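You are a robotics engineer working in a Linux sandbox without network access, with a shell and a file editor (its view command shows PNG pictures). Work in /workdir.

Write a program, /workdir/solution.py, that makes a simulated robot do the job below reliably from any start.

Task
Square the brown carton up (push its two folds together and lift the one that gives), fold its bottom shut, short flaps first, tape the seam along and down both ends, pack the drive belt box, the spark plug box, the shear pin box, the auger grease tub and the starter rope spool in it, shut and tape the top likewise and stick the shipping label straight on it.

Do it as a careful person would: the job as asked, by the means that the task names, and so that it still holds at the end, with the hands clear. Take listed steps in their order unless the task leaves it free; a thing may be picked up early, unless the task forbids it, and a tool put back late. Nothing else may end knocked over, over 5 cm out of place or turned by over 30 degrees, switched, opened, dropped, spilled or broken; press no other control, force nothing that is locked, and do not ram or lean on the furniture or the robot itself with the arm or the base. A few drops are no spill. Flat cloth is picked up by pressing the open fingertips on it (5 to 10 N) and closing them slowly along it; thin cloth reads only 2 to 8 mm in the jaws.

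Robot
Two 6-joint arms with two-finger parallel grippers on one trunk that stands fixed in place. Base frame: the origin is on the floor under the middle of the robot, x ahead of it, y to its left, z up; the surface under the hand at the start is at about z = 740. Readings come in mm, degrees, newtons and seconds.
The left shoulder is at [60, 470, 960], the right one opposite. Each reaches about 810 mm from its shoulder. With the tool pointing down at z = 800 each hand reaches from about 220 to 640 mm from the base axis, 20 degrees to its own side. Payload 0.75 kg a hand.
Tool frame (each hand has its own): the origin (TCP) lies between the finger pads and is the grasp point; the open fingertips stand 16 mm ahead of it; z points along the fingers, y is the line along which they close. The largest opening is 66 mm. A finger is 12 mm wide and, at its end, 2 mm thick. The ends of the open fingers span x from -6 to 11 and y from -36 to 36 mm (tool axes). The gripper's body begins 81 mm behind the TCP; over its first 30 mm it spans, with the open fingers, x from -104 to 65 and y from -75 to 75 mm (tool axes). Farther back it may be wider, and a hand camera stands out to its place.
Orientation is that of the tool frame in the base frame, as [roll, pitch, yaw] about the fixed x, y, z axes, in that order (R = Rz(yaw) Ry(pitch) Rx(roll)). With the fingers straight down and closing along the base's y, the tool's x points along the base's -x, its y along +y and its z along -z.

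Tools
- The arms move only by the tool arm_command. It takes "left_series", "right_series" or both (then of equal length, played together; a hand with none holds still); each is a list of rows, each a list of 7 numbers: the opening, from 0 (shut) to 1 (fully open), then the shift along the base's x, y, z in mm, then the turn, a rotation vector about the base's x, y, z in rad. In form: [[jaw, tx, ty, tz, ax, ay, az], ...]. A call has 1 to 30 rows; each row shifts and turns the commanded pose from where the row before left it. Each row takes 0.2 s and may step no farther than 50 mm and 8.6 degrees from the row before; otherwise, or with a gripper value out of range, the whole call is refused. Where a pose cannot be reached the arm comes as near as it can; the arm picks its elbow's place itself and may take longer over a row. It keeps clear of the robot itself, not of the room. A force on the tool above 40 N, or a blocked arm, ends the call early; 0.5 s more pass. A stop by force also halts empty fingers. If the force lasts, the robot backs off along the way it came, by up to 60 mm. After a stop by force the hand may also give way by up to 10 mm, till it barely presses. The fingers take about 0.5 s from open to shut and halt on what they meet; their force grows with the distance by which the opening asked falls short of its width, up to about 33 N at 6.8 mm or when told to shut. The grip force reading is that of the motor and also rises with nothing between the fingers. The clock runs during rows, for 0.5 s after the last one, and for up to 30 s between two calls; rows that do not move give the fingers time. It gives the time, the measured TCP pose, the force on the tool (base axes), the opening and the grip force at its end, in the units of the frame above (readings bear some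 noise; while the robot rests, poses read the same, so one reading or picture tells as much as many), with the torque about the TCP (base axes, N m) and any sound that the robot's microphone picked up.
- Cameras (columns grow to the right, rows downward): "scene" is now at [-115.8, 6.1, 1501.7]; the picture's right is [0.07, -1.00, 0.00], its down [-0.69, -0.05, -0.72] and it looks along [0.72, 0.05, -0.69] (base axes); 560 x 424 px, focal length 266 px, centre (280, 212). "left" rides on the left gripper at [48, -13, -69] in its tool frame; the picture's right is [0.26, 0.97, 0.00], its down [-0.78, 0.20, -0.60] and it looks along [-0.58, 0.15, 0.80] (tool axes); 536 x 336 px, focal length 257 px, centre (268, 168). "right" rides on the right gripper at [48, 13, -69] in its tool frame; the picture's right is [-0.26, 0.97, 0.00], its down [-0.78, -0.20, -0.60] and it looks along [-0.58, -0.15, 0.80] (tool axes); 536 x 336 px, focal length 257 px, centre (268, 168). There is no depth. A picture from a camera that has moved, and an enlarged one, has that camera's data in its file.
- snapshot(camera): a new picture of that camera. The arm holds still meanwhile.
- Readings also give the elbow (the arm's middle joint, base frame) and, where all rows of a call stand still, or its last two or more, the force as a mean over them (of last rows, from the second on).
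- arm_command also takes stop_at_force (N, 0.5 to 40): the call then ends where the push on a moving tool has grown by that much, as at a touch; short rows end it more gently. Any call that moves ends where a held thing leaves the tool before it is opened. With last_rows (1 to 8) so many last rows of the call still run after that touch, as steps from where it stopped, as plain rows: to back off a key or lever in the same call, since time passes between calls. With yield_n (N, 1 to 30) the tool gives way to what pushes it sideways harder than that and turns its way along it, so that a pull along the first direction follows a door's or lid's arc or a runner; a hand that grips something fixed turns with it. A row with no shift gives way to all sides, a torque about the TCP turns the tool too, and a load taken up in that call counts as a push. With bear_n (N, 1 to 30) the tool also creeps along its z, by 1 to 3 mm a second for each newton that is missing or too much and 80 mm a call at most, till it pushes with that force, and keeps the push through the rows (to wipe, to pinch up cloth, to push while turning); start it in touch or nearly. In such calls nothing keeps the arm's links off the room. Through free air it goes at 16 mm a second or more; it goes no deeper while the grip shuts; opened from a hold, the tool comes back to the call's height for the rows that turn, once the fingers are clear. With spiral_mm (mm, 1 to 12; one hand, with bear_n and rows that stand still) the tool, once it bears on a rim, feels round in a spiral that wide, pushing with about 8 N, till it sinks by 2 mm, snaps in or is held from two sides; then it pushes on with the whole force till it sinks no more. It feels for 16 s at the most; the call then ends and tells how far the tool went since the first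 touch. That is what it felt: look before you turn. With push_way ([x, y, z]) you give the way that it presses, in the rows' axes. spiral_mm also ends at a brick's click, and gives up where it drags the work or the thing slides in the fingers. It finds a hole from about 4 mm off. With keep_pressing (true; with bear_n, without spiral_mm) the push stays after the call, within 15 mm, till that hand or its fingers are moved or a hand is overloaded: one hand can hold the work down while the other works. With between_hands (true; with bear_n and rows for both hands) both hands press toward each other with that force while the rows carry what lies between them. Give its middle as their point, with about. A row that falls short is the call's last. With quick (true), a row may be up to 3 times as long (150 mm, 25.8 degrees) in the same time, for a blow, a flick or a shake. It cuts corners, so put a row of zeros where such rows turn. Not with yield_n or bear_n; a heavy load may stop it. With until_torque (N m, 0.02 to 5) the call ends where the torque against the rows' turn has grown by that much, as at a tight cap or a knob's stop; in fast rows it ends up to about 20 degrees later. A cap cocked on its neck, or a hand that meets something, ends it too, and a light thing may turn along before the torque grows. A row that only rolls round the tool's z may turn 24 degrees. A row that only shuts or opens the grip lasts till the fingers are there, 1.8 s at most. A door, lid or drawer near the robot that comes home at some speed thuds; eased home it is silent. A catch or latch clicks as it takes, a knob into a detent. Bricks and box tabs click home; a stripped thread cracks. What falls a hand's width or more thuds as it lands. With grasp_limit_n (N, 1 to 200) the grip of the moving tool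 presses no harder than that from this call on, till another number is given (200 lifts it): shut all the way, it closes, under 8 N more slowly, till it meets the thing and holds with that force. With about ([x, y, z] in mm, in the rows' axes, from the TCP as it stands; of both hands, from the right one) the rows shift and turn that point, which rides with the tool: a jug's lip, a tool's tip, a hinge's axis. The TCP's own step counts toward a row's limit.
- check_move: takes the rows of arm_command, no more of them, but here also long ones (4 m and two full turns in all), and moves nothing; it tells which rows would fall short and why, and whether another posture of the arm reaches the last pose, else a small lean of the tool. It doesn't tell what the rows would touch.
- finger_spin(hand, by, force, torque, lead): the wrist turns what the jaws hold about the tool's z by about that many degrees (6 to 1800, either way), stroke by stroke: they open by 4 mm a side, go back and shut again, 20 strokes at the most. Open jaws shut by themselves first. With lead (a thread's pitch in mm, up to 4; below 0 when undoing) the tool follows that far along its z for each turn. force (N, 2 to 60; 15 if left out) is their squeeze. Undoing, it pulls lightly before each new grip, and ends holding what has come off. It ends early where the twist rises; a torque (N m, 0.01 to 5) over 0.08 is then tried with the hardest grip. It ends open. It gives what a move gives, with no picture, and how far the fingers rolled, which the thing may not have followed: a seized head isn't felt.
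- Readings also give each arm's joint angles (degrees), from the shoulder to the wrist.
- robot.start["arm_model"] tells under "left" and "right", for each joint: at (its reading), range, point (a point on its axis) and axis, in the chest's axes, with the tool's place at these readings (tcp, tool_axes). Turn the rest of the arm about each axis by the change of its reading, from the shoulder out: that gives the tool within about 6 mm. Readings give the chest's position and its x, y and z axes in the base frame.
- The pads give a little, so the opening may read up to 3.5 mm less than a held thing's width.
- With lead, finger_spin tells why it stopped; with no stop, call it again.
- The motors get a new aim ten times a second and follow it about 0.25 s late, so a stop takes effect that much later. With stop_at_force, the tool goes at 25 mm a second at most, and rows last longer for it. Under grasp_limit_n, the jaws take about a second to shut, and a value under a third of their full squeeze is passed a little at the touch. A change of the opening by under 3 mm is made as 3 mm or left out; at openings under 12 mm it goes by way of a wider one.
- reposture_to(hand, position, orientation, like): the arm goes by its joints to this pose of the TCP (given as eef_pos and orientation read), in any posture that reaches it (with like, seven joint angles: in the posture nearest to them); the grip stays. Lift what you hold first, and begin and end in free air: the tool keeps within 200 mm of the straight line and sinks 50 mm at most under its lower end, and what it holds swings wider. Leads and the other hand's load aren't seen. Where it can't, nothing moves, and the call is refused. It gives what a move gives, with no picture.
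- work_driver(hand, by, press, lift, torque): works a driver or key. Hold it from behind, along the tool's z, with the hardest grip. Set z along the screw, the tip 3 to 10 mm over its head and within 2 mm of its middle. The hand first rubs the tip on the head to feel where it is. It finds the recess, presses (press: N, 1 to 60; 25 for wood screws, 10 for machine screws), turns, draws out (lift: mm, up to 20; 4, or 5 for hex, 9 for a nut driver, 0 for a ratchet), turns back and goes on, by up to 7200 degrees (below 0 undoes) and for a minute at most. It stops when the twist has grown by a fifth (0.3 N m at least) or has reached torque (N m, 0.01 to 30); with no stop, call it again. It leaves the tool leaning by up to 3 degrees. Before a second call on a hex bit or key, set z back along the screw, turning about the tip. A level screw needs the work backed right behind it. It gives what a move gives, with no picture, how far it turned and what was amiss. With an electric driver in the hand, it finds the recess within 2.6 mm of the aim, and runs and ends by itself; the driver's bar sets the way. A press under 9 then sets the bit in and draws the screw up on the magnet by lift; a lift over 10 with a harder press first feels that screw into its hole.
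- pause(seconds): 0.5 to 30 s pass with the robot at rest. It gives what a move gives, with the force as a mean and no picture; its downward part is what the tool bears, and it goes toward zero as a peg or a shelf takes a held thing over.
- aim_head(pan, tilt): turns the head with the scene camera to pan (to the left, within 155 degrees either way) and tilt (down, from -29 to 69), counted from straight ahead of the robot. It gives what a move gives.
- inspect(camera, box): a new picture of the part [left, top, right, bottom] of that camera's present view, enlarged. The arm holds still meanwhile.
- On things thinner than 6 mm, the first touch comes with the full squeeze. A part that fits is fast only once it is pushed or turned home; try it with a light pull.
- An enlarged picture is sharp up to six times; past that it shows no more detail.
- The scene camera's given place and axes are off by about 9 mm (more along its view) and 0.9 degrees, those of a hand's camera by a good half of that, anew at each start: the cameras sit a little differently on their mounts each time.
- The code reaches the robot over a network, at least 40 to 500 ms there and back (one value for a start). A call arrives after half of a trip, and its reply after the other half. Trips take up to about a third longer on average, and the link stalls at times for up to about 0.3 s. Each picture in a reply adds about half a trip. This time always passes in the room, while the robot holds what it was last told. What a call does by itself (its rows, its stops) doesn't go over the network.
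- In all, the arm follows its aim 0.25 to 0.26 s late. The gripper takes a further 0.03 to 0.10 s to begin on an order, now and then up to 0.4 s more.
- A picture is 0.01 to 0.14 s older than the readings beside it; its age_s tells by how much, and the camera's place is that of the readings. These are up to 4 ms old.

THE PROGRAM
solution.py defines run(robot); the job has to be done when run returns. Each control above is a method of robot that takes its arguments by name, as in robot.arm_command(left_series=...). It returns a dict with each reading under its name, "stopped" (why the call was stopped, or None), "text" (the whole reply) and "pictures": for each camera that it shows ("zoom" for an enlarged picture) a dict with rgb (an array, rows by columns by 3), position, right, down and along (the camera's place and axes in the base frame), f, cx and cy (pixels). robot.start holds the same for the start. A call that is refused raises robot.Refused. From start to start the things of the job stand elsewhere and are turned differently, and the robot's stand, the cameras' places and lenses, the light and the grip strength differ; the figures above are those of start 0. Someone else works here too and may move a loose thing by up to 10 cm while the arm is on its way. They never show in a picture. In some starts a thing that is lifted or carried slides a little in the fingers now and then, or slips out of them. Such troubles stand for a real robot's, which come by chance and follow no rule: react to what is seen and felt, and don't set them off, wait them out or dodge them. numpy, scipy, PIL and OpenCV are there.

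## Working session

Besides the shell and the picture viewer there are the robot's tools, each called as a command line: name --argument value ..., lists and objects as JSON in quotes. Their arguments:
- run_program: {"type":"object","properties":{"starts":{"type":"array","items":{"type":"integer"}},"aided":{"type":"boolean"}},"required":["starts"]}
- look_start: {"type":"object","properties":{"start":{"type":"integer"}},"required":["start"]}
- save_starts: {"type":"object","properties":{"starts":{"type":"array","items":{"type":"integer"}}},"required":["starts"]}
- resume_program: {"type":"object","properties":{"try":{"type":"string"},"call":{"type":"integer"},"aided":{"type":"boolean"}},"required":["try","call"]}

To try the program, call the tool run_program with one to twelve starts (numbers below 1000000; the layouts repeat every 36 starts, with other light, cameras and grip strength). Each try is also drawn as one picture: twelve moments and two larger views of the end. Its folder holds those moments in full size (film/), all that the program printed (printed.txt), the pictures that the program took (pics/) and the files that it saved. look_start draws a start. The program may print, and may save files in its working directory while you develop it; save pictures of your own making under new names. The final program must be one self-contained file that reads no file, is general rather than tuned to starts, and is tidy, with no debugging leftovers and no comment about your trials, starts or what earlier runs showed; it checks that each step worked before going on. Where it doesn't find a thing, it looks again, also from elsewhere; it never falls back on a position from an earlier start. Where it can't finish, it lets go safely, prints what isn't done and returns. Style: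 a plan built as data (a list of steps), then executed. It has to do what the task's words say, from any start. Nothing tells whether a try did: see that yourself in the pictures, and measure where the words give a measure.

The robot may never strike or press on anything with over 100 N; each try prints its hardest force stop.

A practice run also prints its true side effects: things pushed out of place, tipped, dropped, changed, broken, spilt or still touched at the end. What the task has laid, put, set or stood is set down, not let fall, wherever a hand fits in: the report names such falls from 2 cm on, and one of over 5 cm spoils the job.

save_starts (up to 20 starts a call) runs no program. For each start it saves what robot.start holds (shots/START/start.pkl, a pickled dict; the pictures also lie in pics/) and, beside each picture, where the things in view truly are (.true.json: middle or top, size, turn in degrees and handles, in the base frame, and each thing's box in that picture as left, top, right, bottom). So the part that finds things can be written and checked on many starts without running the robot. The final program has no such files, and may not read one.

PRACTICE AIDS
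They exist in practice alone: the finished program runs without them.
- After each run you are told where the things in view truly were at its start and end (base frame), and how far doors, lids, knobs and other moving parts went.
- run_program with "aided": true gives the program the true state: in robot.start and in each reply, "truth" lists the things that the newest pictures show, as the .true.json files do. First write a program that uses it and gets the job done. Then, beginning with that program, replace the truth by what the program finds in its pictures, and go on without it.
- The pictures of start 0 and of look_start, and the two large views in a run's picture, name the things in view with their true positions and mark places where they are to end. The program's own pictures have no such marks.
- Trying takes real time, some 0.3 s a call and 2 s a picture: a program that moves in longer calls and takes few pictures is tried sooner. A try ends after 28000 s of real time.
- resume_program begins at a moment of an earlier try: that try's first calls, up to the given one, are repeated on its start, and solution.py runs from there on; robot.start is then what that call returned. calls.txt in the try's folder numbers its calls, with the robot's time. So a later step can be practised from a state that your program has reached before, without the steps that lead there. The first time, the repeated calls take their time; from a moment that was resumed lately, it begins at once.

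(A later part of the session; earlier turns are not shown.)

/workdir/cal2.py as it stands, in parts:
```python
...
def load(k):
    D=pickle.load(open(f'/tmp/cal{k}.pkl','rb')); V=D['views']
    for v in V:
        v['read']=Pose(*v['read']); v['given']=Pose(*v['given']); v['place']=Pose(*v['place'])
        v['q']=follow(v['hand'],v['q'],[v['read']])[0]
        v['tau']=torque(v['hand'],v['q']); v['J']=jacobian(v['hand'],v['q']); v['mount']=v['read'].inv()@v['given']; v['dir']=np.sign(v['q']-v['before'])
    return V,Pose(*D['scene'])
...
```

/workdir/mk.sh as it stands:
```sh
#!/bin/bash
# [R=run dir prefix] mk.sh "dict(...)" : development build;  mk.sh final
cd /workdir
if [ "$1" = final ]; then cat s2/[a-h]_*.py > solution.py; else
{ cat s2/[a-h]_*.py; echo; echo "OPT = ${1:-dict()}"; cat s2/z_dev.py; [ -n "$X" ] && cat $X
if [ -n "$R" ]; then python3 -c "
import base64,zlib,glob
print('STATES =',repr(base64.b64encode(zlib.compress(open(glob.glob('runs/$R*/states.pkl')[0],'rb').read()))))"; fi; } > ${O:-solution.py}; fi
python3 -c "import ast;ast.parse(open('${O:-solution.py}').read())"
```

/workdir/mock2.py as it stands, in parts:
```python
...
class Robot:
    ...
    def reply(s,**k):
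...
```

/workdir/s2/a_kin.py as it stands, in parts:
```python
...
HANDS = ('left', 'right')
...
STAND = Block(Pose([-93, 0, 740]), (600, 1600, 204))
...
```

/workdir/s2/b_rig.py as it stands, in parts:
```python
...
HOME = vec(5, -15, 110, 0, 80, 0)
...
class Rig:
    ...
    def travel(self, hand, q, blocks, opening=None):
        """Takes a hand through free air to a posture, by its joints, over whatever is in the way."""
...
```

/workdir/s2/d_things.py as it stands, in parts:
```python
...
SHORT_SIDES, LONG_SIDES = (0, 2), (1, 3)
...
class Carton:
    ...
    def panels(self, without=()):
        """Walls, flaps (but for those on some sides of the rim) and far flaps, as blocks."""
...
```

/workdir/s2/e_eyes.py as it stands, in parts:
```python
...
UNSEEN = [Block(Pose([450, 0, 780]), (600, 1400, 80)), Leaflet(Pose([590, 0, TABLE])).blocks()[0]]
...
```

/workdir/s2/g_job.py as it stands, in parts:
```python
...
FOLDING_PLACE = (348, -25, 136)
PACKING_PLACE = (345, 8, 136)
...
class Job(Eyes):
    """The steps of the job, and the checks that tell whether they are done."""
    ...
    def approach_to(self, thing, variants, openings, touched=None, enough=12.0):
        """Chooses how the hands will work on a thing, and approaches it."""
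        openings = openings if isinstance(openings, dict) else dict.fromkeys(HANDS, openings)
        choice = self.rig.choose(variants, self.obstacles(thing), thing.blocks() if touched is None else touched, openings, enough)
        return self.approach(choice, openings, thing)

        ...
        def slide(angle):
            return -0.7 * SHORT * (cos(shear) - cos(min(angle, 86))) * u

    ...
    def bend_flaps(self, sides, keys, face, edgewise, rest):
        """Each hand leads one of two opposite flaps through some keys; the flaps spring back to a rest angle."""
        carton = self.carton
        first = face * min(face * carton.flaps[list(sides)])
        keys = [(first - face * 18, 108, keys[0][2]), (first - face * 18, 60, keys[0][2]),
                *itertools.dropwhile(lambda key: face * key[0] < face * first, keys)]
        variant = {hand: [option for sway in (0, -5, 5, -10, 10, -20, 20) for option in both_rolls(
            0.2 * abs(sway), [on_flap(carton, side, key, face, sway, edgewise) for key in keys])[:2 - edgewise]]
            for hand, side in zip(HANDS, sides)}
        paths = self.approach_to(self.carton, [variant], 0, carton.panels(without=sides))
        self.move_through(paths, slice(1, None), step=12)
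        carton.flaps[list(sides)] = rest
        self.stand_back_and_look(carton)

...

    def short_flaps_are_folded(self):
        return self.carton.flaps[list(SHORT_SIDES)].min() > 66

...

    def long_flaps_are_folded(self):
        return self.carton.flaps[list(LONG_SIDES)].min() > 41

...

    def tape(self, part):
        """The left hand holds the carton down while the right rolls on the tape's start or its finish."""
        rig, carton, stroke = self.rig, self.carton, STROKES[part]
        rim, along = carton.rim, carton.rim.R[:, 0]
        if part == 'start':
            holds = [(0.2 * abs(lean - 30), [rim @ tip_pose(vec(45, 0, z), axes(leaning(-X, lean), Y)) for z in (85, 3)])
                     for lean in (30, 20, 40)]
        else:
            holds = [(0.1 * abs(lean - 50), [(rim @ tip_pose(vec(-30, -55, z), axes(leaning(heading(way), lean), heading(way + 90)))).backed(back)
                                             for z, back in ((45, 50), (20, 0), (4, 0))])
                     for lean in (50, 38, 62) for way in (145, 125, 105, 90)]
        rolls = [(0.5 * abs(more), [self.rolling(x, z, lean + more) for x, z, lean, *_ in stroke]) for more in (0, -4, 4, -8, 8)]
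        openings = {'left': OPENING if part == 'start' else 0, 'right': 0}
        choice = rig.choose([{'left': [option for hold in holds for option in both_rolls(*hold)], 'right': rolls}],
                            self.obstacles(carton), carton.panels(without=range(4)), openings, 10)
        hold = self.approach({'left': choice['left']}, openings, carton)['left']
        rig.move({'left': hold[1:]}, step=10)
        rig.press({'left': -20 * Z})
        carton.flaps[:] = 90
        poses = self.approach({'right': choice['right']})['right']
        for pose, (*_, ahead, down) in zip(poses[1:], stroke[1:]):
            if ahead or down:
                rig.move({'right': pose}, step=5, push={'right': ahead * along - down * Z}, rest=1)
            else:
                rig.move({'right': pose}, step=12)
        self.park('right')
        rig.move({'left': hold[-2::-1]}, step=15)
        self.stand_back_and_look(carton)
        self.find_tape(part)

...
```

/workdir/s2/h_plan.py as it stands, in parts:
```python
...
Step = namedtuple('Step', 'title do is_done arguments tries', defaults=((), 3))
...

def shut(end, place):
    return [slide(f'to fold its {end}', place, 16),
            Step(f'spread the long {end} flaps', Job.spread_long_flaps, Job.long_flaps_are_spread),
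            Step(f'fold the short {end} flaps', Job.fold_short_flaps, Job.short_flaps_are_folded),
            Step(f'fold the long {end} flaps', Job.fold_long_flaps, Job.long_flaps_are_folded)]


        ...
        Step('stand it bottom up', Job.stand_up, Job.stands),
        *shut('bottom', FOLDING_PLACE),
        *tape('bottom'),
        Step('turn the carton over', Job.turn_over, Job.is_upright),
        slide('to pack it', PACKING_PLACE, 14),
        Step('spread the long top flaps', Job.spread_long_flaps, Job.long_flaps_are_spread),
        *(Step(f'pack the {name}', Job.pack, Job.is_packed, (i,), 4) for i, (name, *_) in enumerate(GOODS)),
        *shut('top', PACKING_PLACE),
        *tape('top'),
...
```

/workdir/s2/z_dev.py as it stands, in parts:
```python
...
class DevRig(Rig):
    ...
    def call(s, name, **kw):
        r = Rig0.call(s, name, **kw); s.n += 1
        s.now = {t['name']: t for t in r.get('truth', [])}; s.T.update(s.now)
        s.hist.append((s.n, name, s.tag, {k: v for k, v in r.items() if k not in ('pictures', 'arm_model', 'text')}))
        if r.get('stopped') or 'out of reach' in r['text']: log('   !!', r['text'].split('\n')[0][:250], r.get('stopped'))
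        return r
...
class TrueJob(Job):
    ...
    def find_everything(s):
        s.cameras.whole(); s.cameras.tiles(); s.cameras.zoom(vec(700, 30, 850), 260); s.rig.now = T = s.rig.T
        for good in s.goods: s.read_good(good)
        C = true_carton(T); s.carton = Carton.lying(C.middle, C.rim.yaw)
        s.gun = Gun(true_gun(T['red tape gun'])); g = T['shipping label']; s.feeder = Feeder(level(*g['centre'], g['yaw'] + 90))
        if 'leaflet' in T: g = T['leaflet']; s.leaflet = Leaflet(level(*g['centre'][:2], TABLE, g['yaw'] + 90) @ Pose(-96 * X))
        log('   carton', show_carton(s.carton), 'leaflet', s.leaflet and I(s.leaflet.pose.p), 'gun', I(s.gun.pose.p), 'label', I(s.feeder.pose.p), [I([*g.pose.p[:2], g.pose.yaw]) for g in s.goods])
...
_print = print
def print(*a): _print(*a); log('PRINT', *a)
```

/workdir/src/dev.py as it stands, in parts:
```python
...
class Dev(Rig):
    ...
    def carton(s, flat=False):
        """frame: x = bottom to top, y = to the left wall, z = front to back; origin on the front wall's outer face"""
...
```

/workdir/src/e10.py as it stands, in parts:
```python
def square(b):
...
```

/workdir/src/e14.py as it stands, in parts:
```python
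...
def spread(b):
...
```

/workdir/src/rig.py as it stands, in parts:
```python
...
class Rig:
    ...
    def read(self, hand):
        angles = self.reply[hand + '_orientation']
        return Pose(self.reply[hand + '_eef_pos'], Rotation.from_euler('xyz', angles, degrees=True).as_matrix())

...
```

run_program --starts '[22]' --aided true

```text
start 22: the program ran to its end; ended at 322 s after 193 calls; force stops 0; side effects: none; picture: runs/077_start22/film.png
truly, at the start (base frame, mm): drive belt box middle [562.0, 139.0, 753.0], turned -174.0 degrees; brown carton inside top [325.0, 70.0, 818.0], turned -90.0 degrees; spark plug box middle [374.0, 417.0, 752.0], turned 113.0 degrees; shear pin box middle [587.0, 270.0, 754.0], turned -155.0 degrees; auger grease tub middle [540.0, 34.0, 758.0], turned -16.0 degrees; starter rope spool middle [289.0, 379.0, 755.0], turned -103.0 degrees; shipping label middle [515.0, -275.0, 815.0], turned -90.0 degrees; brown carton back bottom flap middle [281.0, -80.0, 751.0], turned to 0.0 degrees (shut 90.0, open 0.0); brown carton back wall middle [370.0, -80.0, 751.0], turned to 178.0 degrees (shut 90.0, open 0.0); brown carton front bottom flap middle [281.0, 70.0, 742.0], turned to 0.0 degrees (shut 90.0, open 0.0); brown carton left bottom flap middle [285.0, 105.0, 748.0], turned to 0.0 degrees (shut 90.0, open 0.0); brown carton back top flap middle [459.0, -80.0, 751.0], turned to 0.0 degrees (shut 90.0, open 0.0); brown carton left wall middle [370.0, 105.0, 748.0], turned to 2.0 degrees (shut 90.0, open 0.0); brown carton front top flap middle [459.0, 70.0, 742.0], turned to 0.0 degrees (shut 90.0, open 0.0); brown carton left top flap middle [455.0, 105.0, 748.0], turned to 0.0 degrees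 (shut 90.0, open 0.0); label feeder middle [541.0, -275.0, 777.0], turned -90.0 degrees
truly, at the end (base frame, mm): brown carton middle [491.0, -20.0, 866.0], turned 157.0 degrees; drive belt box middle [511.0, 439.0, 753.0], turned -3.0 degrees; brown carton inside top [461.0, -91.0, 911.0], turned 157.0 degrees; spark plug box middle [374.0, 417.0, 752.0], turned 113.0 degrees; shear pin box middle [451.0, 540.0, 754.0], turned -170.0 degrees; auger grease tub middle [331.0, 541.0, 758.0], turned -165.0 degrees; starter rope spool middle [289.0, 379.0, 755.0], turned -103.0 degrees; shipping label middle [515.0, -275.0, 815.0], turned -90.0 degrees; red tape gun middle [374.0, -416.0, 769.0], turned 10.0 degrees; brown carton back bottom flap middle [370.0, -127.0, 954.0], turned to -13.0 degrees (shut 90.0, open 0.0); label feeder middle [541.0, -275.0, 777.0], turned -90.0 degrees; brown carton back wall middle [373.0, -119.0, 866.0], turned to 117.7 degrees (shut 90.0, open 0.0); brown carton left bottom flap middle [534.0, -114.0, 951.0], turned to 1.2 degrees (shut 90.0, open 0.0); brown carton left wall middle [534.0, -114.0, 866.0], turned to 62.3 degrees (shut 90.0, open 0.0); brown carton back top flap middle [373.0, -119.0, 778.0], turned to 0.2 degrees (shut 90.0, open 0.0); brown carton right bottom flap middle [330.0, -26.0, 951.0], turned to 1.1 degrees (shut 90.0, open 0.0)
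truly, parts that move: brown carton back bottom flap turns from 90 (shut) to 0 (open) degrees: 0 at the start, -21.4 to 0.2 on the way, -13 at the end; brown carton back wall turns from 90 (shut) to 0 (open) degrees: 178 at the start, 45 to 178 on the way, 117.7 at the end; brown carton front bottom flap turns from 90 (shut) to 0 (open) degrees: 0 at the start, -13.6 to 0.1 on the way, -12.3 at the end; brown carton left bottom flap turns from 90 (shut) to 0 (open) degrees: 0 at the start, 0 to 8.5 on the way, 1.2 at the end; brown carton back top flap turns from 90 (shut) to 0 (open) degrees: 0 at the start, 0 to 1.2 on the way, 0.2 at the end; brown carton left wall turns from 90 (shut) to 0 (open) degrees: 2 at the start, 2 to 135 on the way, 62.3 at the end; brown carton front top flap turns from 90 (shut) to 0 (open) degrees: 0 at the start, 0 to 1.4 on the way, 1.4 at the end; brown carton left top flap turns from 90 (shut) to 0 (open) degrees: 0 at the start, 0 to 0 on the way, 0 at the end
Trouble as I fold the short bottom flaps: the hands cannot get there.
Trouble as I fold the short bottom flaps: the hands cannot get there.
NOT DONE fold the short bottom flaps
```

```bash
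cd /workdir; cut -c1-210 runs/077*/log.txt | sed -n '/== 1 /,$p'
```

```text
== 1 make room for the carton #59 t85 real 270
  #61 |l 585 273 812 e -2 3 -12 F -8 3 1 w66 || 370 -5 746 m90 t2 up-0.00 fl [ 0.  0. nan nan] far [ 0.  0. nan  0.] 
  #62 |l 587 269 816 e 0 -1 -8 F 10 -5 -1 w66 
  #63 |l 588 269 824 e 1 -1 0 F 9 -4 -2 w66 
  #66 |l 586 272 792 e -1 2 8 F 1 0 2 w66 
  #67 |l 586 269 784 e -1 -1 0 F -9 4 0 w66 
  #68 |l 587 270 749 e 0 0 0 F -4 2 2 w66 
  #69 |l 586 271 748 e 0 1 -2 F -2 1 5 w41 
  #70 |l 587 269 796 e 0 -1 -8 F 1 0 -4 w41 
  #71 |l 453 537 824 e 3 -3 14 F 5 0 -3 w41 || none 
  #72 |l 449 539 812 e -1 -1 2 F 1 0 1 w41 || 370 -5 746 m90 t2 up-0.00 fl [nan nan nan nan] far [ 0. nan nan nan] 
  #73 |l 449 540 809 e -1 0 -1 F -6 -1 0 w41 
  #74 |l 450 539 766 e 0 -1 1 F 1 1 2 w41 
  #75 |l 448 540 749 e -2 0 -1 F 1 0 0 w41 
  #76 |l 448 541 749 e 0 1 0 F 1 0 2 w53 
  #77 |l 452 540 809 e 2 0 -1 F -1 1 -4 w53 
  #78 |l 359 445 1031 e 3 1 6 F 3 0 0 w53 || none 
  #81 |l 551 140 813 e -3 2 -11 F -6 5 1 w66 || 370 -5 746 m90 t2 up-0.00 fl [ 0.  0. nan nan] far [ 0.  0. nan  0.] 
  #82 |l 553 139 818 e 0 1 -6 F 7 -5 -1 w66 
  #83 |l 553 139 824 e 0 1 -1 F 5 -3 -2 w66 
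  #86 |l 553 138 792 e 1 0 8 F 2 0 1 w66 
  #87 |l 551 138 783 e -1 0 -1 F -6 6 0 w66 
  #88 |l 563 140 751 e -1 0 0 F -5 4 2 w66 
  #89 |l 564 139 751 e 2 -1 0 F -3 2 3 w46 
  #90 |l 562 140 796 e -2 1 -10 F 0 1 -3 w46 
  #91 |l 508 436 821 e -1 -4 9 F 7 -1 -4 w46 || 370 -5 746 m90 t2 up0.00 fl [ 0.  0. nan nan] far [ 0.  0. nan nan] 
  #92 |l 508 440 813 e 0 0 1 F 8 -2 -2 w46 
  #93 |l 507 441 771 e -2 0 4 F 0 0 1 w46 
  #94 |l 509 439 752 e 0 -1 0 F -6 1 2 w46 
  #95 |l 510 439 752 e 1 0 0 F -7 1 1 w58 
  #96 |l 508 442 808 e -1 2 -4 F -1 -1 -3 w58 
  #97 |l 363 443 1033 e 6 -1 9 F 4 0 2 w58 || none 
  #100 |l 521 43 811 e -5 5 -11 F -4 7 1 w66 || 370 -5 746 m90 t2 up-0.00 fl [ 0.  0. nan nan] far [ 0.  0. nan  0.] 
  #101 |l 524 38 814 e -2 0 -8 F 3 -4 -2 w66 
  #102 |l 527 37 822 e 1 -1 0 F 5 -6 -1 w66 
  #105 |l 524 40 789 e 0 1 8 F 1 -1 1 w66 
  #106 |l 522 41 780 e -1 2 -1 F -5 6 3 w66 
  #107 |l 524 38 780 e 0 -1 -1 F -4 5 1 w66 
  #108 |l 542 35 753 e -1 2 0 F -4 5 3 w66 
  #109 |l 544 35 753 e 1 -1 0 F -5 6 3 w46 
  #110 |l 541 32 797 e -2 -1 -11 F 1 1 -3 w46 
  #112 |l 326 533 837 e -1 -6 24 F 1 0 2 w46 || 370 -5 746 m90 t2 up-0.00 fl [ 0. nan nan nan] far [nan nan nan nan] 
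  #113 |l 328 539 813 e 0 0 0 F 2 -1 2 w46 
  #114 |l 326 538 768 e -1 -1 0 F 1 -1 1 w46 
  #115 |l 327 540 754 e 0 1 1 F -5 -2 7 w46 
  #116 |l 328 541 752 e 1 0 -2 F -4 -2 2 w59 
  #117 |l 328 538 813 e 0 -1 0 F -1 0 -3 w59 
  #118 |l 360 447 1024 e 4 3 0 F 4 0 1 w59 || none 
== 2 draw the flat carton into reach #119 t176 real 500
  #120 |l 341 84 787 e -4 4 -4 F -3 5 1 w0 || 370 -5 747 m90 t2 up-0.00 fl [ 0.  0. nan  0.] far [ 0.  0. nan  0.] 
  #121 |r 346 -95 781 e 1 -5 -10 F -4 -3 1 w0 
  #122 |l 344 81 789 e -1 1 -2 F -2 2 -1 w0 |r 344 -89 788 e -1 1 -3 F 0 -1 -3 w0 
  #124 |l 345 79 754 e 0 -1 3 F 0 -1 2 w0 |r 345 -91 754 e 0 -1 3 F 0 1 1 w0 
  #125 |l 344 80 751 e -1 1 -3 F 6 -5 16 w0 |r 345 -92 752 e 0 -1 -3 F 4 6 13 w0 
  #126 |l 343 127 751 e -2 -3 0 F 2 -6 7 w0 |r 350 -47 752 e 5 -7 1 F -4 -13 22 w0 || 372 40 747 m92 t2 up0.00 fl [ 0.  0. nan  0.] far [ 0.  0. nan  0.] 
  #127 |l 346 130 789 e 1 0 -2 F -1 0 -4 w0 |r 344 -40 785 e -1 0 -6 F 0 -1 -3 w0 || 370 41 747 m90 t2 up0.00 fl [ 0.  0. nan  0.] far [ 0.  0. nan  0.] 
  #128 |l 360 438 1032 e 4 -6 7 F 4 0 2 w0 
  #129 |r 360 -439 1035 e 4 5 11 F 4 1 2 w0 || 370 41 746 m89 t2 up0.00 fl [ 0. nan nan nan] far [ 0. nan nan nan] 
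   carton 370 41 746 m89 t2 up0.00 fl [ 0. nan nan nan] far [ 0. nan nan nan]    expected 370 45 746 m90 t2 up0.
== 3 square the carton up #130 t197 real 553
  #131 |l 367 244 784 e -5 2 -3 F 1 1 2 w0 || 370 41 746 m89 t2 up0.00 fl [ 0.  0. nan  0.] far [ 0.  0. nan nan] 
  #132 |r 366 -133 790 e -3 -5 -6 F -3 -3 0 w66 || 370 41 747 m90 t2 up0.00 fl [ 0.  0. nan  0.] far [ 0.  0. nan  0.] 
  #133 |l 372 242 786 e 0 0 0 F -3 1 0 w0 |r 368 -128 794 e -1 1 -2 F -1 -2 -2 w66 
  #135 |l 372 242 742 e 1 0 1 F -2 1 2 w0 |r 369 -130 753 e 1 -2 2 F 2 1 3 w66 
  #136 |l 372 242 741 e 0 0 -1 F 4 0 9 w0 |r 369 -131 751 e 0 -1 -1 F 1 2 10 w64 
  #137 |r 369 -130 758 e 0 1 -1 F 1 1 -2 w66 
  #138 |l 373 228 741 e 1 0 0 F -4 8 3 w0 |r 367 -109 762 e -2 6 4 F -4 -6 3 w66 || 370 43 747 m90 t2 up-0.00 fl [ 0.  0. nan  0.] far [ 0.  0. nan  0.] 
  #139 |l 374 227 742 e 2 -1 1 F -2 12 -2 w0 |r 368 -109 768 e 0 -1 -4 F -1 -12 -4 w66 || 371 42 750 m89 t2 up0.01 fl [ 0.  0. nan  0.] far [ 0.  0. nan  0.] 
  #140 |l 375 227 743 e 3 0 2 F -2 12 -1 w0 |r 369 -108 783 e 1 -1 -4 F -1 -12 -4 w66 || 372 42 759 m89 t2 up0.00 fl [ 0.  0. nan  0.] far [ 0.  0. nan  0.] 
  #141 |l 375 225 743 e 3 4 0 F -2 14 -3 w0 |r 370 -107 808 e 2 -2 -5 F -1 -12 -2 w66 || 372 42 771 m89 t2 up0.01 fl [ 0.  0. nan  0.] far [ 0.  0. nan  0.] 
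  #142 |l 376 219 741 e 4 10 -2 F -5 18 6 w0 |r 373 -107 838 e 5 -7 -5 F -1 -12 -1 w66 || 374 39 785 m90 t2 up0.00 fl [ 0.  0. nan  0.] far [ 0.  0. nan  0.] 
  #143 |l 374 194 741 e 1 4 -2 F -3 7 2 w0 |r 370 -93 869 e 2 0 -4 F 1 -2 -1 w66 || 372 34 800 m90 t48 up0.00 fl [ 0.  0. nan  0.] far [ 0.  0. nan  0.] 
  #144 |l 373 167 741 e 2 4 -2 F -2 7 2 w0 |r 371 -80 894 e 3 1 -3 F 0 -3 -1 w66 || 372 26 813 m90 t68 up0.00 fl [ 0.  0. nan  0.] far [ 0.  0. nan  0.] 
  #145 |l 378 139 741 e 6 8 -1 F -4 22 20 w0 |r 369 -65 906 e 1 2 -2 F -3 -6 3 w66 || 373 20 820 m88 t85 up-0.00 fl [ 0.  0. nan  0.] far [ 0.  0. nan  0.] 
  #146 |r 369 -66 906 e 1 1 -3 F 1 0 21 w64 || 372 19 820 m89 t85 up-0.00 fl [ 0.  0. nan  0.] far [ 0.  0. nan  0.] 
  #147 |l 381 266 912 e 2 -1 0 F -1 0 -4 w0 || 372 18 819 m89 t85 up-0.00 fl [ 0.  0. nan  0.] far [ 0.  0. nan  0.] 
  #148 |r 369 -43 907 e 1 1 -2 F -1 -5 16 w64 || 373 30 818 m89 t94 up-0.00 fl [ 0.  0. nan  0.] far [ 0.  0. nan  0.] 
  #149 |r 369 -14 902 e 1 4 -2 F -1 0 14 w64 || 373 45 816 m89 t105 up-0.00 fl [ 0.  0. nan  0.] far [ 0.  0. nan  0.] 
  #150 |r 366 18 872 e -3 0 -18 F -1 1 5 w64 || 368 47 801 m89 t130 up0.00 fl [ 0.  0. nan  0.] far [ 0.  0. nan  0.] 
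  #151 |r 375 43 864 e 5 -6 -2 F -6 -14 21 w65 || 375 67 796 m89 t135 up-0.00 fl [ 0.  0. nan  0.] far [ 0.  0. nan  0.] 
  #152 |r 370 -72 907 e 2 4 4 F 3 3 4 w65 || 370 7 819 m89 t89 up0.00 fl [ 0.  0. nan  0.] far [ 0.  0. nan  0.] 
  #153 |r 373 -90 955 e 3 3 -2 F 0 0 -2 w66 || 370 -2 818 m89 t81 up-0.00 fl [ 0.  0. nan  0.] far [ 0.  0. nan  0.] 
  #154 |r 357 -442 1034 e 1 2 10 F 4 0 1 w66 || 370 -3 818 m89 t81 up-0.00 fl [ 0. nan nan  0.] far [ 0.  0. nan  0.] 
  #155 |l 357 441 1021 e 0 -3 -3 F 1 -1 -3 w0 || 370 -3 818 m89 t81 up0.00 fl [ 0. nan nan nan] far [ 0. nan nan nan] 
   carton 370 -3 818 m89 t81 up0.00 fl [ 0. nan  0. nan] far [ 0. nan -0. nan]    expected 370 8 817 m89 t82 up0.
== 4 stand it bottom up #156 t238 real 671
  #157 |r 231 -39 947 e 3 -1 -7 F 0 0 1 w55 || 370 -3 818 m89 t81 up-0.00 fl [0. 0. 0. 0.] far [nan nan nan  0.] 
  #158 |r 227 -37 953 e -1 1 0 F 0 -1 -1 w55 
  #160 |r 229 -40 915 e 1 -2 1 F 0 1 2 w55 
  #161 |r 228 -38 912 e -1 0 -1 F 1 -4 2 w55 
  #162 |r 262 -13 901 e -1 0 0 F 0 -4 1 w55 
  #163 |r 264 -12 900 e 1 1 -1 F -1 -2 3 w6 || 373 -2 817 m89 t80 up0.00 fl [ 0.  0.  0. -7.] far [nan nan nan  0.] 
  #164 |r 285 -68 1015 e -2 3 -1 F -1 -8 -4 w2 || 349 -32 949 m134 t79 up1.00 fl [ 0. -2.  0.  0.] far [nan  0. nan nan] 
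  #165 |r 286 -73 980 e -1 -2 8 F -1 8 9 w2 || 352 -35 920 m135 t79 up1.00 fl [0. 0. 0. 0.] far [nan  0. nan nan] 
  #166 |r 288 -74 980 e 1 -2 7 F -1 -2 -2 w40 || 349 -31 917 m135 t78 up1.00 fl [0. 0. 0. 0.] far [nan  0. nan nan] 
  #167 |r 266 -51 1007 e 0 1 -7 F -2 -8 -2 w40 
  #168 |r 356 -443 1034 e 0 1 10 F 4 0 1 w40 || 349 -31 917 m135 t78 up1.00 fl [ 0.  0.  0. nan] far [nan nan  0. nan] 
   carton 349 -31 917 m135 t78 up1.00 fl [ 0.  0.  0. nan] far [nan nan  0. nan]    expected 348 -25 916 m136 t81 u
== 5 slide the carton into reach to fold its bottom #169 t263 real 735
== 6 spread the long bottom flaps #169 t263 real 735
  #170 |l 385 -18 1001 e 1 -2 -16 F -6 7 -2 w0 || 349 -31 917 m135 t78 up1.00 fl [0. 0. 0. 0.] far [nan nan nan  1.] 
  #171 |r 313 -46 1009 e 0 -1 -9 F -3 -6 -1 w0 
  #172 |l 385 -16 1013 e 1 0 -4 F 4 -4 0 w0 |r 314 -45 1016 e 0 1 -1 F 3 7 1 w0 
  #173 |l 386 -16 1015 e 1 0 -2 F 6 -8 2 w0 
  #175 |l 420 21 1033 e -1 0 7 F 2 0 1 w0 |r 276 -85 1028 e 0 -1 2 F -1 1 -3 w0 || 344 -36 917 m134 t82 up1.00 fl [  0. -13.   0. -14.] far [nan  1. nan nan] 
  #176 |l 358 444 1037 e 1 0 13 F 6 -1 2 w0 
  #177 |r 356 -444 1030 e -1 0 5 F 4 1 0 w0 || 344 -36 917 m134 t82 up1.00 fl [  0. -13.   0.  nan] far [nan nan  0. nan] 
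   carton 344 -36 917 m134 t82 up1.00 fl [  0. -13.   0.  nan] far [nan nan  0. nan]    expected 349 -31 916 m135 t78 u
== 7 fold the short bottom flaps #178 t290 real 793
  #180 |l 244 77 1007 e 0 1 -6 F -2 3 -1 w0 || 344 -35 917 m134 t82 up1.00 fl [  0. -13.   0. -14.] far [-0. nan nan nan] 
  #181 |r 448 -149 1003 e 3 -1 -10 F -6 -4 -3 w0 || 344 -35 917 m134 t82 up1.00 fl [  0. -13.   0. -14.] far [nan nan  0. nan] 
  #182 |l 245 76 1013 e 1 -1 0 F 2 -6 1 w0 |r 446 -147 1011 e 1 1 -2 F 7 5 2 w0 
  #185 |l 282 22 1004 e -2 0 -5 F 0 1 -3 w0 |r 405 -95 1010 e 0 -2 2 F -4 -4 -3 w0 || 352 -34 1015 m172 t41 up0.99 fl [  2. -20.   6. -12.] far [-0. nan nan nan] 
  #186 |r 354 -442 1035 e -2 2 10 F 5 1 2 w0 || 432 -69 917 m157 t62 up1.00 fl [  1. -13.  nan -12.] far [ 0.  0. nan nan] thud
  #188 |l 357 444 1033 e 0 0 8 F 5 0 2 w0 || 432 -70 917 m157 t62 up1.00 fl [  1. -13.   1.  nan] far [nan  0. nan nan] 
   carton 432 -70 917 m157 t62 up1.00 fl [  1. -13.   1.  nan] far [nan  0. nan nan]    expected 344 -36 916 m134 t82 u
PRINT Trouble as I fold the short bottom flaps: the hands cannot get there.
  #190 |r 356 -443 1026 e 0 1 2 F 4 0 3 w0 
  #191 |l 357 444 1025 e 0 0 1 F 4 0 2 w0 
   carton 432 -70 917 m157 t62 up1.00 fl [  1. -13.   1.  nan] far [nan  0. nan nan]    expected 432 -70 916 m157 t62 u
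PRINT Trouble as I fold the short bottom flaps: the hands cannot get there.
   carton 432 -70 917 m157 t62 up1.00 fl [  1. -13.   1.  nan] far [nan  0. nan nan]    expected 432 -70 916 m157 t62 u
PRINT NOT DONE fold the short bottom flaps
NOT DONE
end #193 t321 real 880
```

View /workdir/runs/077_start22/film.png

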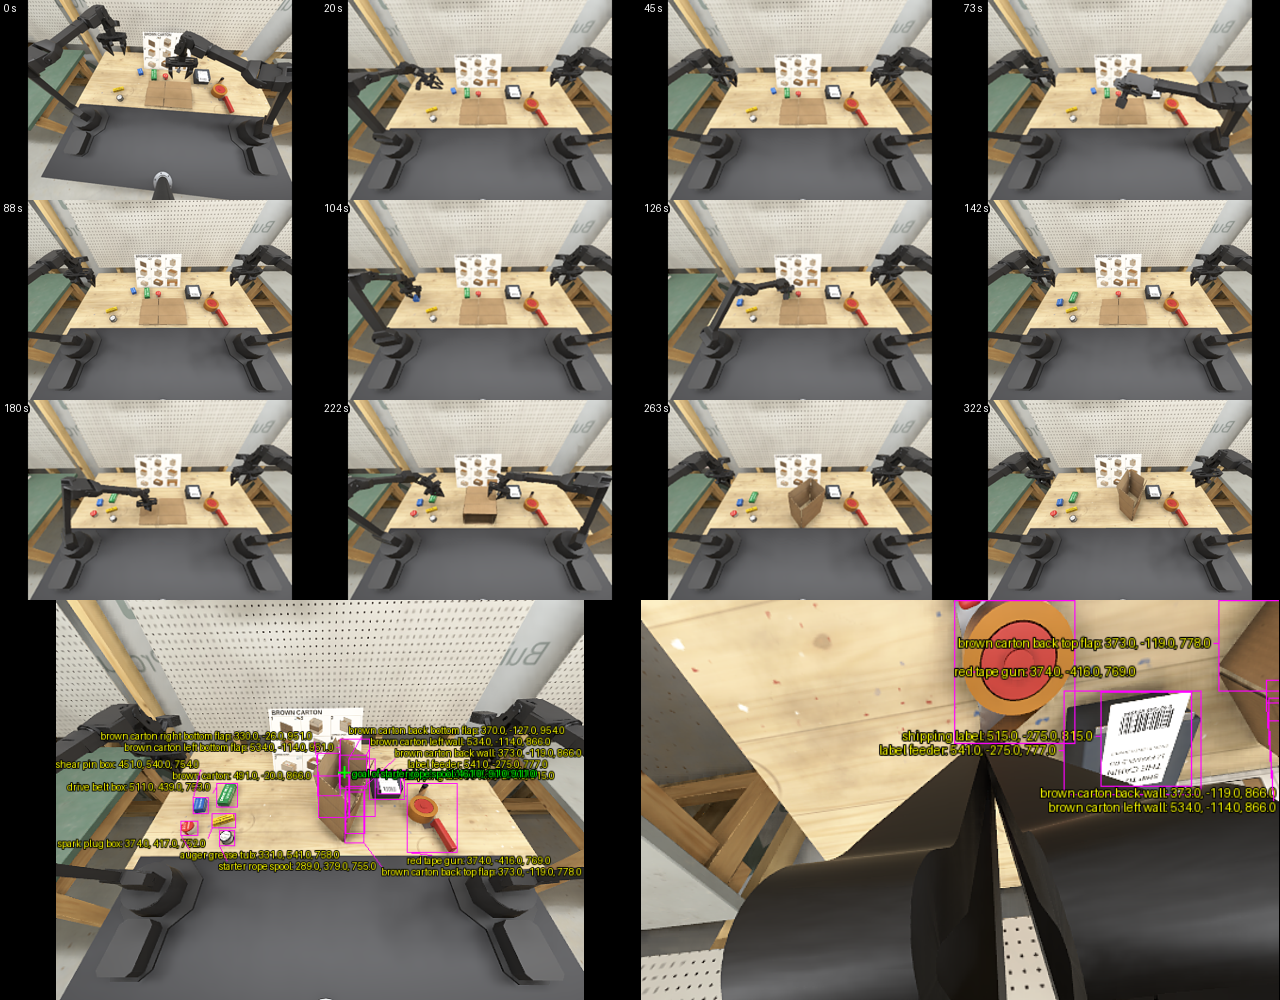

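```bash
cd /workdir; ls src; cat src/e15*.py; python3 - <<'E'
import pickle,glob
H=pickle.load(open(glob.glob('runs/077*/hist.pkl')[0],'rb'))
for n,name,tag,r in H:
    if 182<=n<=186:
        print(n,name,r['clock'],r['left_eef_pos'],r['right_eef_pos'],r['left_contact_force'],r['right_contact_force'],{t['name'][13:]:t.get('now') for t in r.get('truth',[]) if 'now' in t})
E
```

```text
c1.py
dev.py
e1.py
e10.py
e11.py
e12.py
e13.py
e14.py
e15.py
e16.py
e17.py
e18.py
e19.py
e2.py
e20.py
e21.py
e22.py
e23.py
e24.py
e25.py
e26.py
e27.py
e28.py
e29.py
e3.py
e4.py
e5.py
e6.py
e7.py
e8.py
e9.py
gun.py
kin.py
rig.py
sight.py
x0.py
xbody.py
def longs2(b):
    W = rim(b); log('rim', W.p, azimuth(W.R[:, 0]))
    out = {'left': -Y, 'right': Y}
    keys = [(-45, 100, 45), (-35, 58, 45), (0, 55, 45), (15, 55, 45), (30, 55, 45), (45, 52, 45), (60, 50, 45), (75, 48, 42), (88, 48, 42), (40, 60, 45), (0, 110, 45)]
    b.tag = 'long above'
    b.move({h: b.pose(h).shifted(30 * Z + 80 * Y * (1 if h == 'left' else -1)) for h in HANDS})
    P = b.start(jaws={'left': 0, 'right': 0}, **{h: [flap_pose(W, out[h], 76.6, 0, *k, side=-20 if h == 'left' else 20) for k in keys] for h in HANDS})
    for i in range(1, len(keys)):
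        b.tag = f'long {keys[i]}'
        if b.move({h: P[h][i] for h in HANDS}, step=12): break
        if i in (8, 10): b.zoom(W.p, 110)
def press(b):
    W = rim(b); log('rim', W.p, azimuth(W.R[:, 0]))
    m = W.R[:, 0]; R = axes(-m * sind(30) - Z * cosd(30), W.R[:, 1])
    b.tag = 'press above'
    b.move({'right': b.pose('right').shifted(-170 * Y + 30 * Z)})
    P = b.start(jaws={'left': 66}, left=[tip_pose(W @ vec(35, 0, z), R) for z in (80, 3)])['left']
    b.tag = 'press'
    b.move({'left': P[1]}, step=10, push={'left': -12 * Z}, rest=2)
    b.zoom(W.p, 110); b.snap('left')
def run(robot):
    b = Dev(robot); b.wait(0.5)
    longs2(b); press(b)
    g = b.T.get('red tape gun'); log(g)
    if g: b.zoom(g['centre'], 60)
182 arm_command 301.1 [244.6, 77.0, 1029.2] [449.4, -150.7, 1024.9] [2.5, -6.4, 1.3] [7.4, 4.6, 2.1] {'left bottom flap': 0.0, 'right bottom flap': 0.1, 'left wall': 81.8, 'right wall': 81.8, 'back bottom flap': -12.8, 'front bottom flap': -13.6, 'back wall': 98.2, 'left top flap': 0.0}Traceback (most recent call last):
  File "<stdin>", line 5, in <module>
KeyError: 'clock'
```

```bash
cd /workdir; cat src/e14.py; grep -n "def flap_pose" -A12 src/*.py | head -30;  grep -ln "def shorts" src/*; python3 - <<'E'
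import pickle,glob
H=pickle.load(open(glob.glob('runs/077*/hist.pkl')[0],'rb'))
for n,name,tag,r in H:
    if 182<=n<=186 and 'clock' in r:
        print(n,name,r['clock'],r['left_eef_pos'],r['right_eef_pos'],r['left_contact_force'],r['right_contact_force'],{t['name'][13:]:t.get('now') for t in r.get('truth',[]) if 'now' in t})
E
```

```text
def face_pose(W, out, half, drop, a, r, lean, along=0, side=0, face=1):
    """closed fingertips, closing along the hinge, camera inward, on the outer (1) or inner (-1) face of a flap"""
    o = W.R @ out; t = np.cross(Z, o)
    H = W.p + o * half - drop * Z + along * t
    p = H + r * (Z * cosd(a) - o * sind(a)) + face * 6 * (o * cosd(a) + Z * sind(a))
    return tip_pose(p, turn(o, side) @ axes(-o * sind(lean) - Z * cosd(lean), t))
def spread(b):
    W = rim(b); log('rim', W.p, azimuth(W.R[:, 0]))
    out = {'left': -Y, 'right': Y}
    keys = [(10, 105, 25), (16, 62, 25), (-10, 60, 25), (-40, 60, 25), (-65, 60, 25), (-90, 58, 25), (-60, 60, 25), (-30, 110, 25)]
    b.tag = 'spread above'
    b.move({h: b.pose(h).shifted(40 * Z + 60 * Y * (1 if h == 'left' else -1)) for h in HANDS})
    P = b.start(jaws={'left': 0, 'right': 0}, either_way=False, **{h: [face_pose(W, out[h], 76.6, 0, *k, side=-15 if h == 'left' else 10, face=-1) for k in keys] for h in HANDS})
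    for i in range(1, len(keys)):
        b.tag = f'spread {keys[i]}'
        if b.move({h: P[h][i] for h in HANDS}, step=12): break
        if i in (5, 7): b.zoom(W.p, 110)
def overbend(b):
    W = rim(b); log('rim', W.p, azimuth(W.R[:, 0]))
    out = {'left': X, 'right': -X}
    keys = [(-35, 125, 15), (10, 95, 15), (40, 58, 15), (70, 55, 15), (100, 55, 15), (120, 55, 8), (135, 55, 3), (150, 55, 0), (162, 55, -3), (130, 50, 5), (90, 45, 15), (20, 90, 15)]
    b.tag = 'short above'
    b.move({h: b.pose(h).shifted(90 * Y * (1 if h == 'left' else -1)) for h in HANDS})
    P = b.start(jaws={'left': 0, 'right': 0}, either_way=False, **{h: [face_pose(W, out[h], 111.6, 4, *k, side=(h == 'right') * 12) for k in keys] for h in HANDS})
    for i in range(1, len(keys)):
        b.tag = f'short {keys[i]}'
        b.move({h: P[h][i] for h in HANDS}, step=12)
        if i in (8, 11): b.zoom(W.p, 110)
def run(robot):
    b = Dev(robot); b.wait(0.5)
    spread(b); overbend(b)
src/e11.py:40:def flap_pose(W, out, half, drop, a, r, lean, along=0, side=0, close=None):
src/e11.py-41-    """fingertip on the outer face of a flap whose wall faces `out`, bent in by a"""
src/e11.py-42-    o = W.R @ out; t = np.cross(Z, o)
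src/e11.py-43-    H = W.p + o * half - drop * Z + along * t
src/e11.py-44-    p = H + r * (Z * cosd(a) - o * sind(a)) + 3 * (o * cosd(a) + Z * sind(a))
src/e11.py-45-    return tip_pose(p, turn(o, side) @ axes(-o * sind(lean) - Z * cosd(lean), o if close is None else close))
src/e11.py-46-def shorts(b):
src/e11.py-47-    W = rim(b); log('rim', W.p, azimuth(W.R[:, 0]))
src/e11.py-48-    out = {'left': X, 'right': -X}
src/e11.py-49-    keys = [(-22, 95, 15), (-22, 64, 15), (0, 60, 15), (30, 58, 15), (60, 58, 15), (90, 52, 15), (100, 45, 15), (60, 55, 22), (15, 105, 22)]
src/e11.py-50-    b.tag = 'short above'
src/e11.py-51-    P = b.start(jaws={'left': 0, 'right': 0}, **{h: [flap_pose(W, out[h], 111.6, 4, *k, side=(h == 'right') * np.interp(k[0], [30, 90], [20, 5])) for k in keys] for h in HANDS})
src/e11.py-52-    for i in range(1, len(keys)):
src/e11.py
182 arm_command 301.1 [244.6, 77.0, 1029.2] [449.4, -150.7, 1024.9] [2.5, -6.4, 1.3] [7.4, 4.6, 2.1] {'left bottom flap': 0.0, 'right bottom flap': 0.1, 'left wall': 81.8, 'right wall': 81.8, 'back bottom flap': -12.8, 'front bottom flap': -13.6, 'back wall': 98.2, 'left top flap': 0.0}
184 arm_command 307.9 [282.8, 18.6, 984.1] [405.1, -96.1, 987.8] [0.0, 0.3, -3.3] [1.2, 0.2, -3.9] {'right bottom flap': 1.5, 'left bottom flap': 8.5, 'right wall': 37.2, 'left wall': 37.2, 'back wall': 142.8, 'front bottom flap': -12.5, 'back bottom flap': -21.4, 'right top flap': -0.0}
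185 arm_command 309.1 [280.3, 22.4, 1018.9] [408.7, -99.1, 1024.0] [0.2, 0.8, -2.6] [-4.4, -4.5, -3.0] {'right bottom flap': 1.5, 'left bottom flap': 6.1, 'right wall': 40.7, 'left wall': 40.7, 'back wall': 139.3, 'front bottom flap': -12.2, 'back bottom flap': -19.8, 'right top flap': -0.0}
186 arm_command 311.8 [280.5, 22.3, 1020.8] [353.1, -446.2, 1047.9] [1.1, -1.0, -3.2] [4.7, 0.6, 2.0] {'right bottom flap': 1.1, 'right wall': 62.3, 'back bottom flap': -13.0, 'front bottom flap': -12.3, 'back wall': 117.7, 'right top flap': 0.0, 'back top flap': 0.2}
```

```bash
cd /workdir; python3 - <<'E'
p='s2/g_job.py'; s=open(p).read()
s=s.replace("""        carton = self.carton
        first = face""","""        carton = self.carton
        carton.shear = 90
        first = face""")
s=s.replace("""        paths = self.approach_to(self.carton, [variant], 0, carton.panels(without=sides))""","""        paths = self.approach_to(carton, [variant], 0, carton.panels(without=sides))""")
old=s[s.index("    def short_flaps_are_folded("):s.index("    def long_flaps_are_folded(")]
new='''    def short_flaps_are_in(self):
        return self.carton.flaps[list(SHORT_SIDES)].min() > 33

    def fold_short_flaps_in(self):
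        """Between the long flaps, still standing, they wedge the walls square."""
        keys = [(0, 60, 15), (30, 58, 15), (60, 58, 15), (90, 52, 15), (98, 47, 15), (60, 55, 22), (15, 105, 22)]
        self.bend_flaps(SHORT_SIDES, keys, 1, False, 48)

    def short_flaps_stay_down(self):
        return self.carton.flaps[list(SHORT_SIDES)].min() > 66

    def crease_short_flaps(self):
        """Bends them well past level, so that they stay down."""
        keys = [(0, 60, 15), (35, 58, 15), (70, 55, 15), (100, 55, 15), (120, 55, 8), (135, 55, 3), (148, 55, 0),
                (130, 50, 5), (90, 45, 15), (20, 100, 15)]
        self.bend_flaps(SHORT_SIDES, keys, 1, True, 78)

'''
s=s.replace(old,new)
open(p,'w').write(s)
p='s2/h_plan.py'; s=open(p).read()
old=s[s.index("def shut("):s.index("def tape(")]
new='''def spread(end):
    return Step(f'spread the long {end} flaps', Job.spread_long_flaps, Job.long_flaps_are_spread)


def shut(end):
    return [Step(f'fold the short {end} flaps down', Job.crease_short_flaps, Job.short_flaps_stay_down),
            Step(f'fold the long {end} flaps', Job.fold_long_flaps, Job.long_flaps_are_folded)]


'''
s=s.replace(old,new)
s=s.replace("""        *shut('bottom', FOLDING_PLACE),
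""","""        slide('to fold its bottom', FOLDING_PLACE, 16),
        Step('fold the short bottom flaps in', Job.fold_short_flaps_in, Job.short_flaps_are_in),
        spread('bottom'),
        *shut('bottom'),
""").replace("Step('spread the long top flaps', Job.spread_long_flaps, Job.long_flaps_are_spread),\n        *(","spread('top'),\n        *(").replace("*shut('top', PACKING_PLACE)","*shut('top')")
open(p,'w').write(s)
E
export OMP_NUM_THREADS=1; python3 mock2.py 22; grep -v '^  #' /tmp/mock/22/log.txt | cut -c1-200 | sed -n '/== 5 /,/== 10/p'
cat > x_time.py <<'E'
def run(robot):
    import os
    t0 = time.time(); job = TrueJob(robot)
    for hand in HANDS: job.rig.travel(hand, HOME, [STAND, *UNSEEN])
    job.rig.call('aim_head', pan=0, tilt=52); t1 = time.time()
    job.find_everything(); pickle.dump(job.rig.T, open('T.pkl', 'wb'))
    _print('wall %.0f %.0f %.0f' % (t0 % 10000, t1 % 10000, time.time() % 10000), job.rig.reply['clock'], os.uname()[1], os.cpu_count())
E
X=x_time.py ./mk.sh; (for i in $(seq 40); do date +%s; top -bn1 | sed -n '3p;8,11p'; sleep 5; done > /tmp/top.log 2>&1 &) ; hostname
```

```text
-- 22
ALL DONE
   sim 1007 real 12
== 5 slide the carton into reach to fold its bottom #90 t167 real 4
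== 6 fold the short bottom flaps in #90 t167 real 4
   choice {'left': (9, -8, '68 4 92 -6 70 -64'), 'right': (9, -8, '35 40 36 15 106 -7')}
== 7 spread the long bottom flaps #96 t188 real 4
   choice {'left': (12, -9, '47 41 37 25 96 96'), 'right': (12, -10, '63 10 86 -13 61 -160')}
== 8 fold the short bottom flaps down #102 t213 real 5
   choice {'left': (12, -10, '64 20 70 -5 75 -159'), 'right': (12, -11, '44 36 44 15 100 91')}
== 9 fold the long bottom flaps #108 t239 real 5
   choice {'left': (12, -10, '30 46 39 45 100 -10'), 'right': (12, -9, '76 -15 126 -46 39 -35')}
== 10 slide the carton into reach to start taping its bottom #114 t261 real 5
bash: hostname: command not found
```

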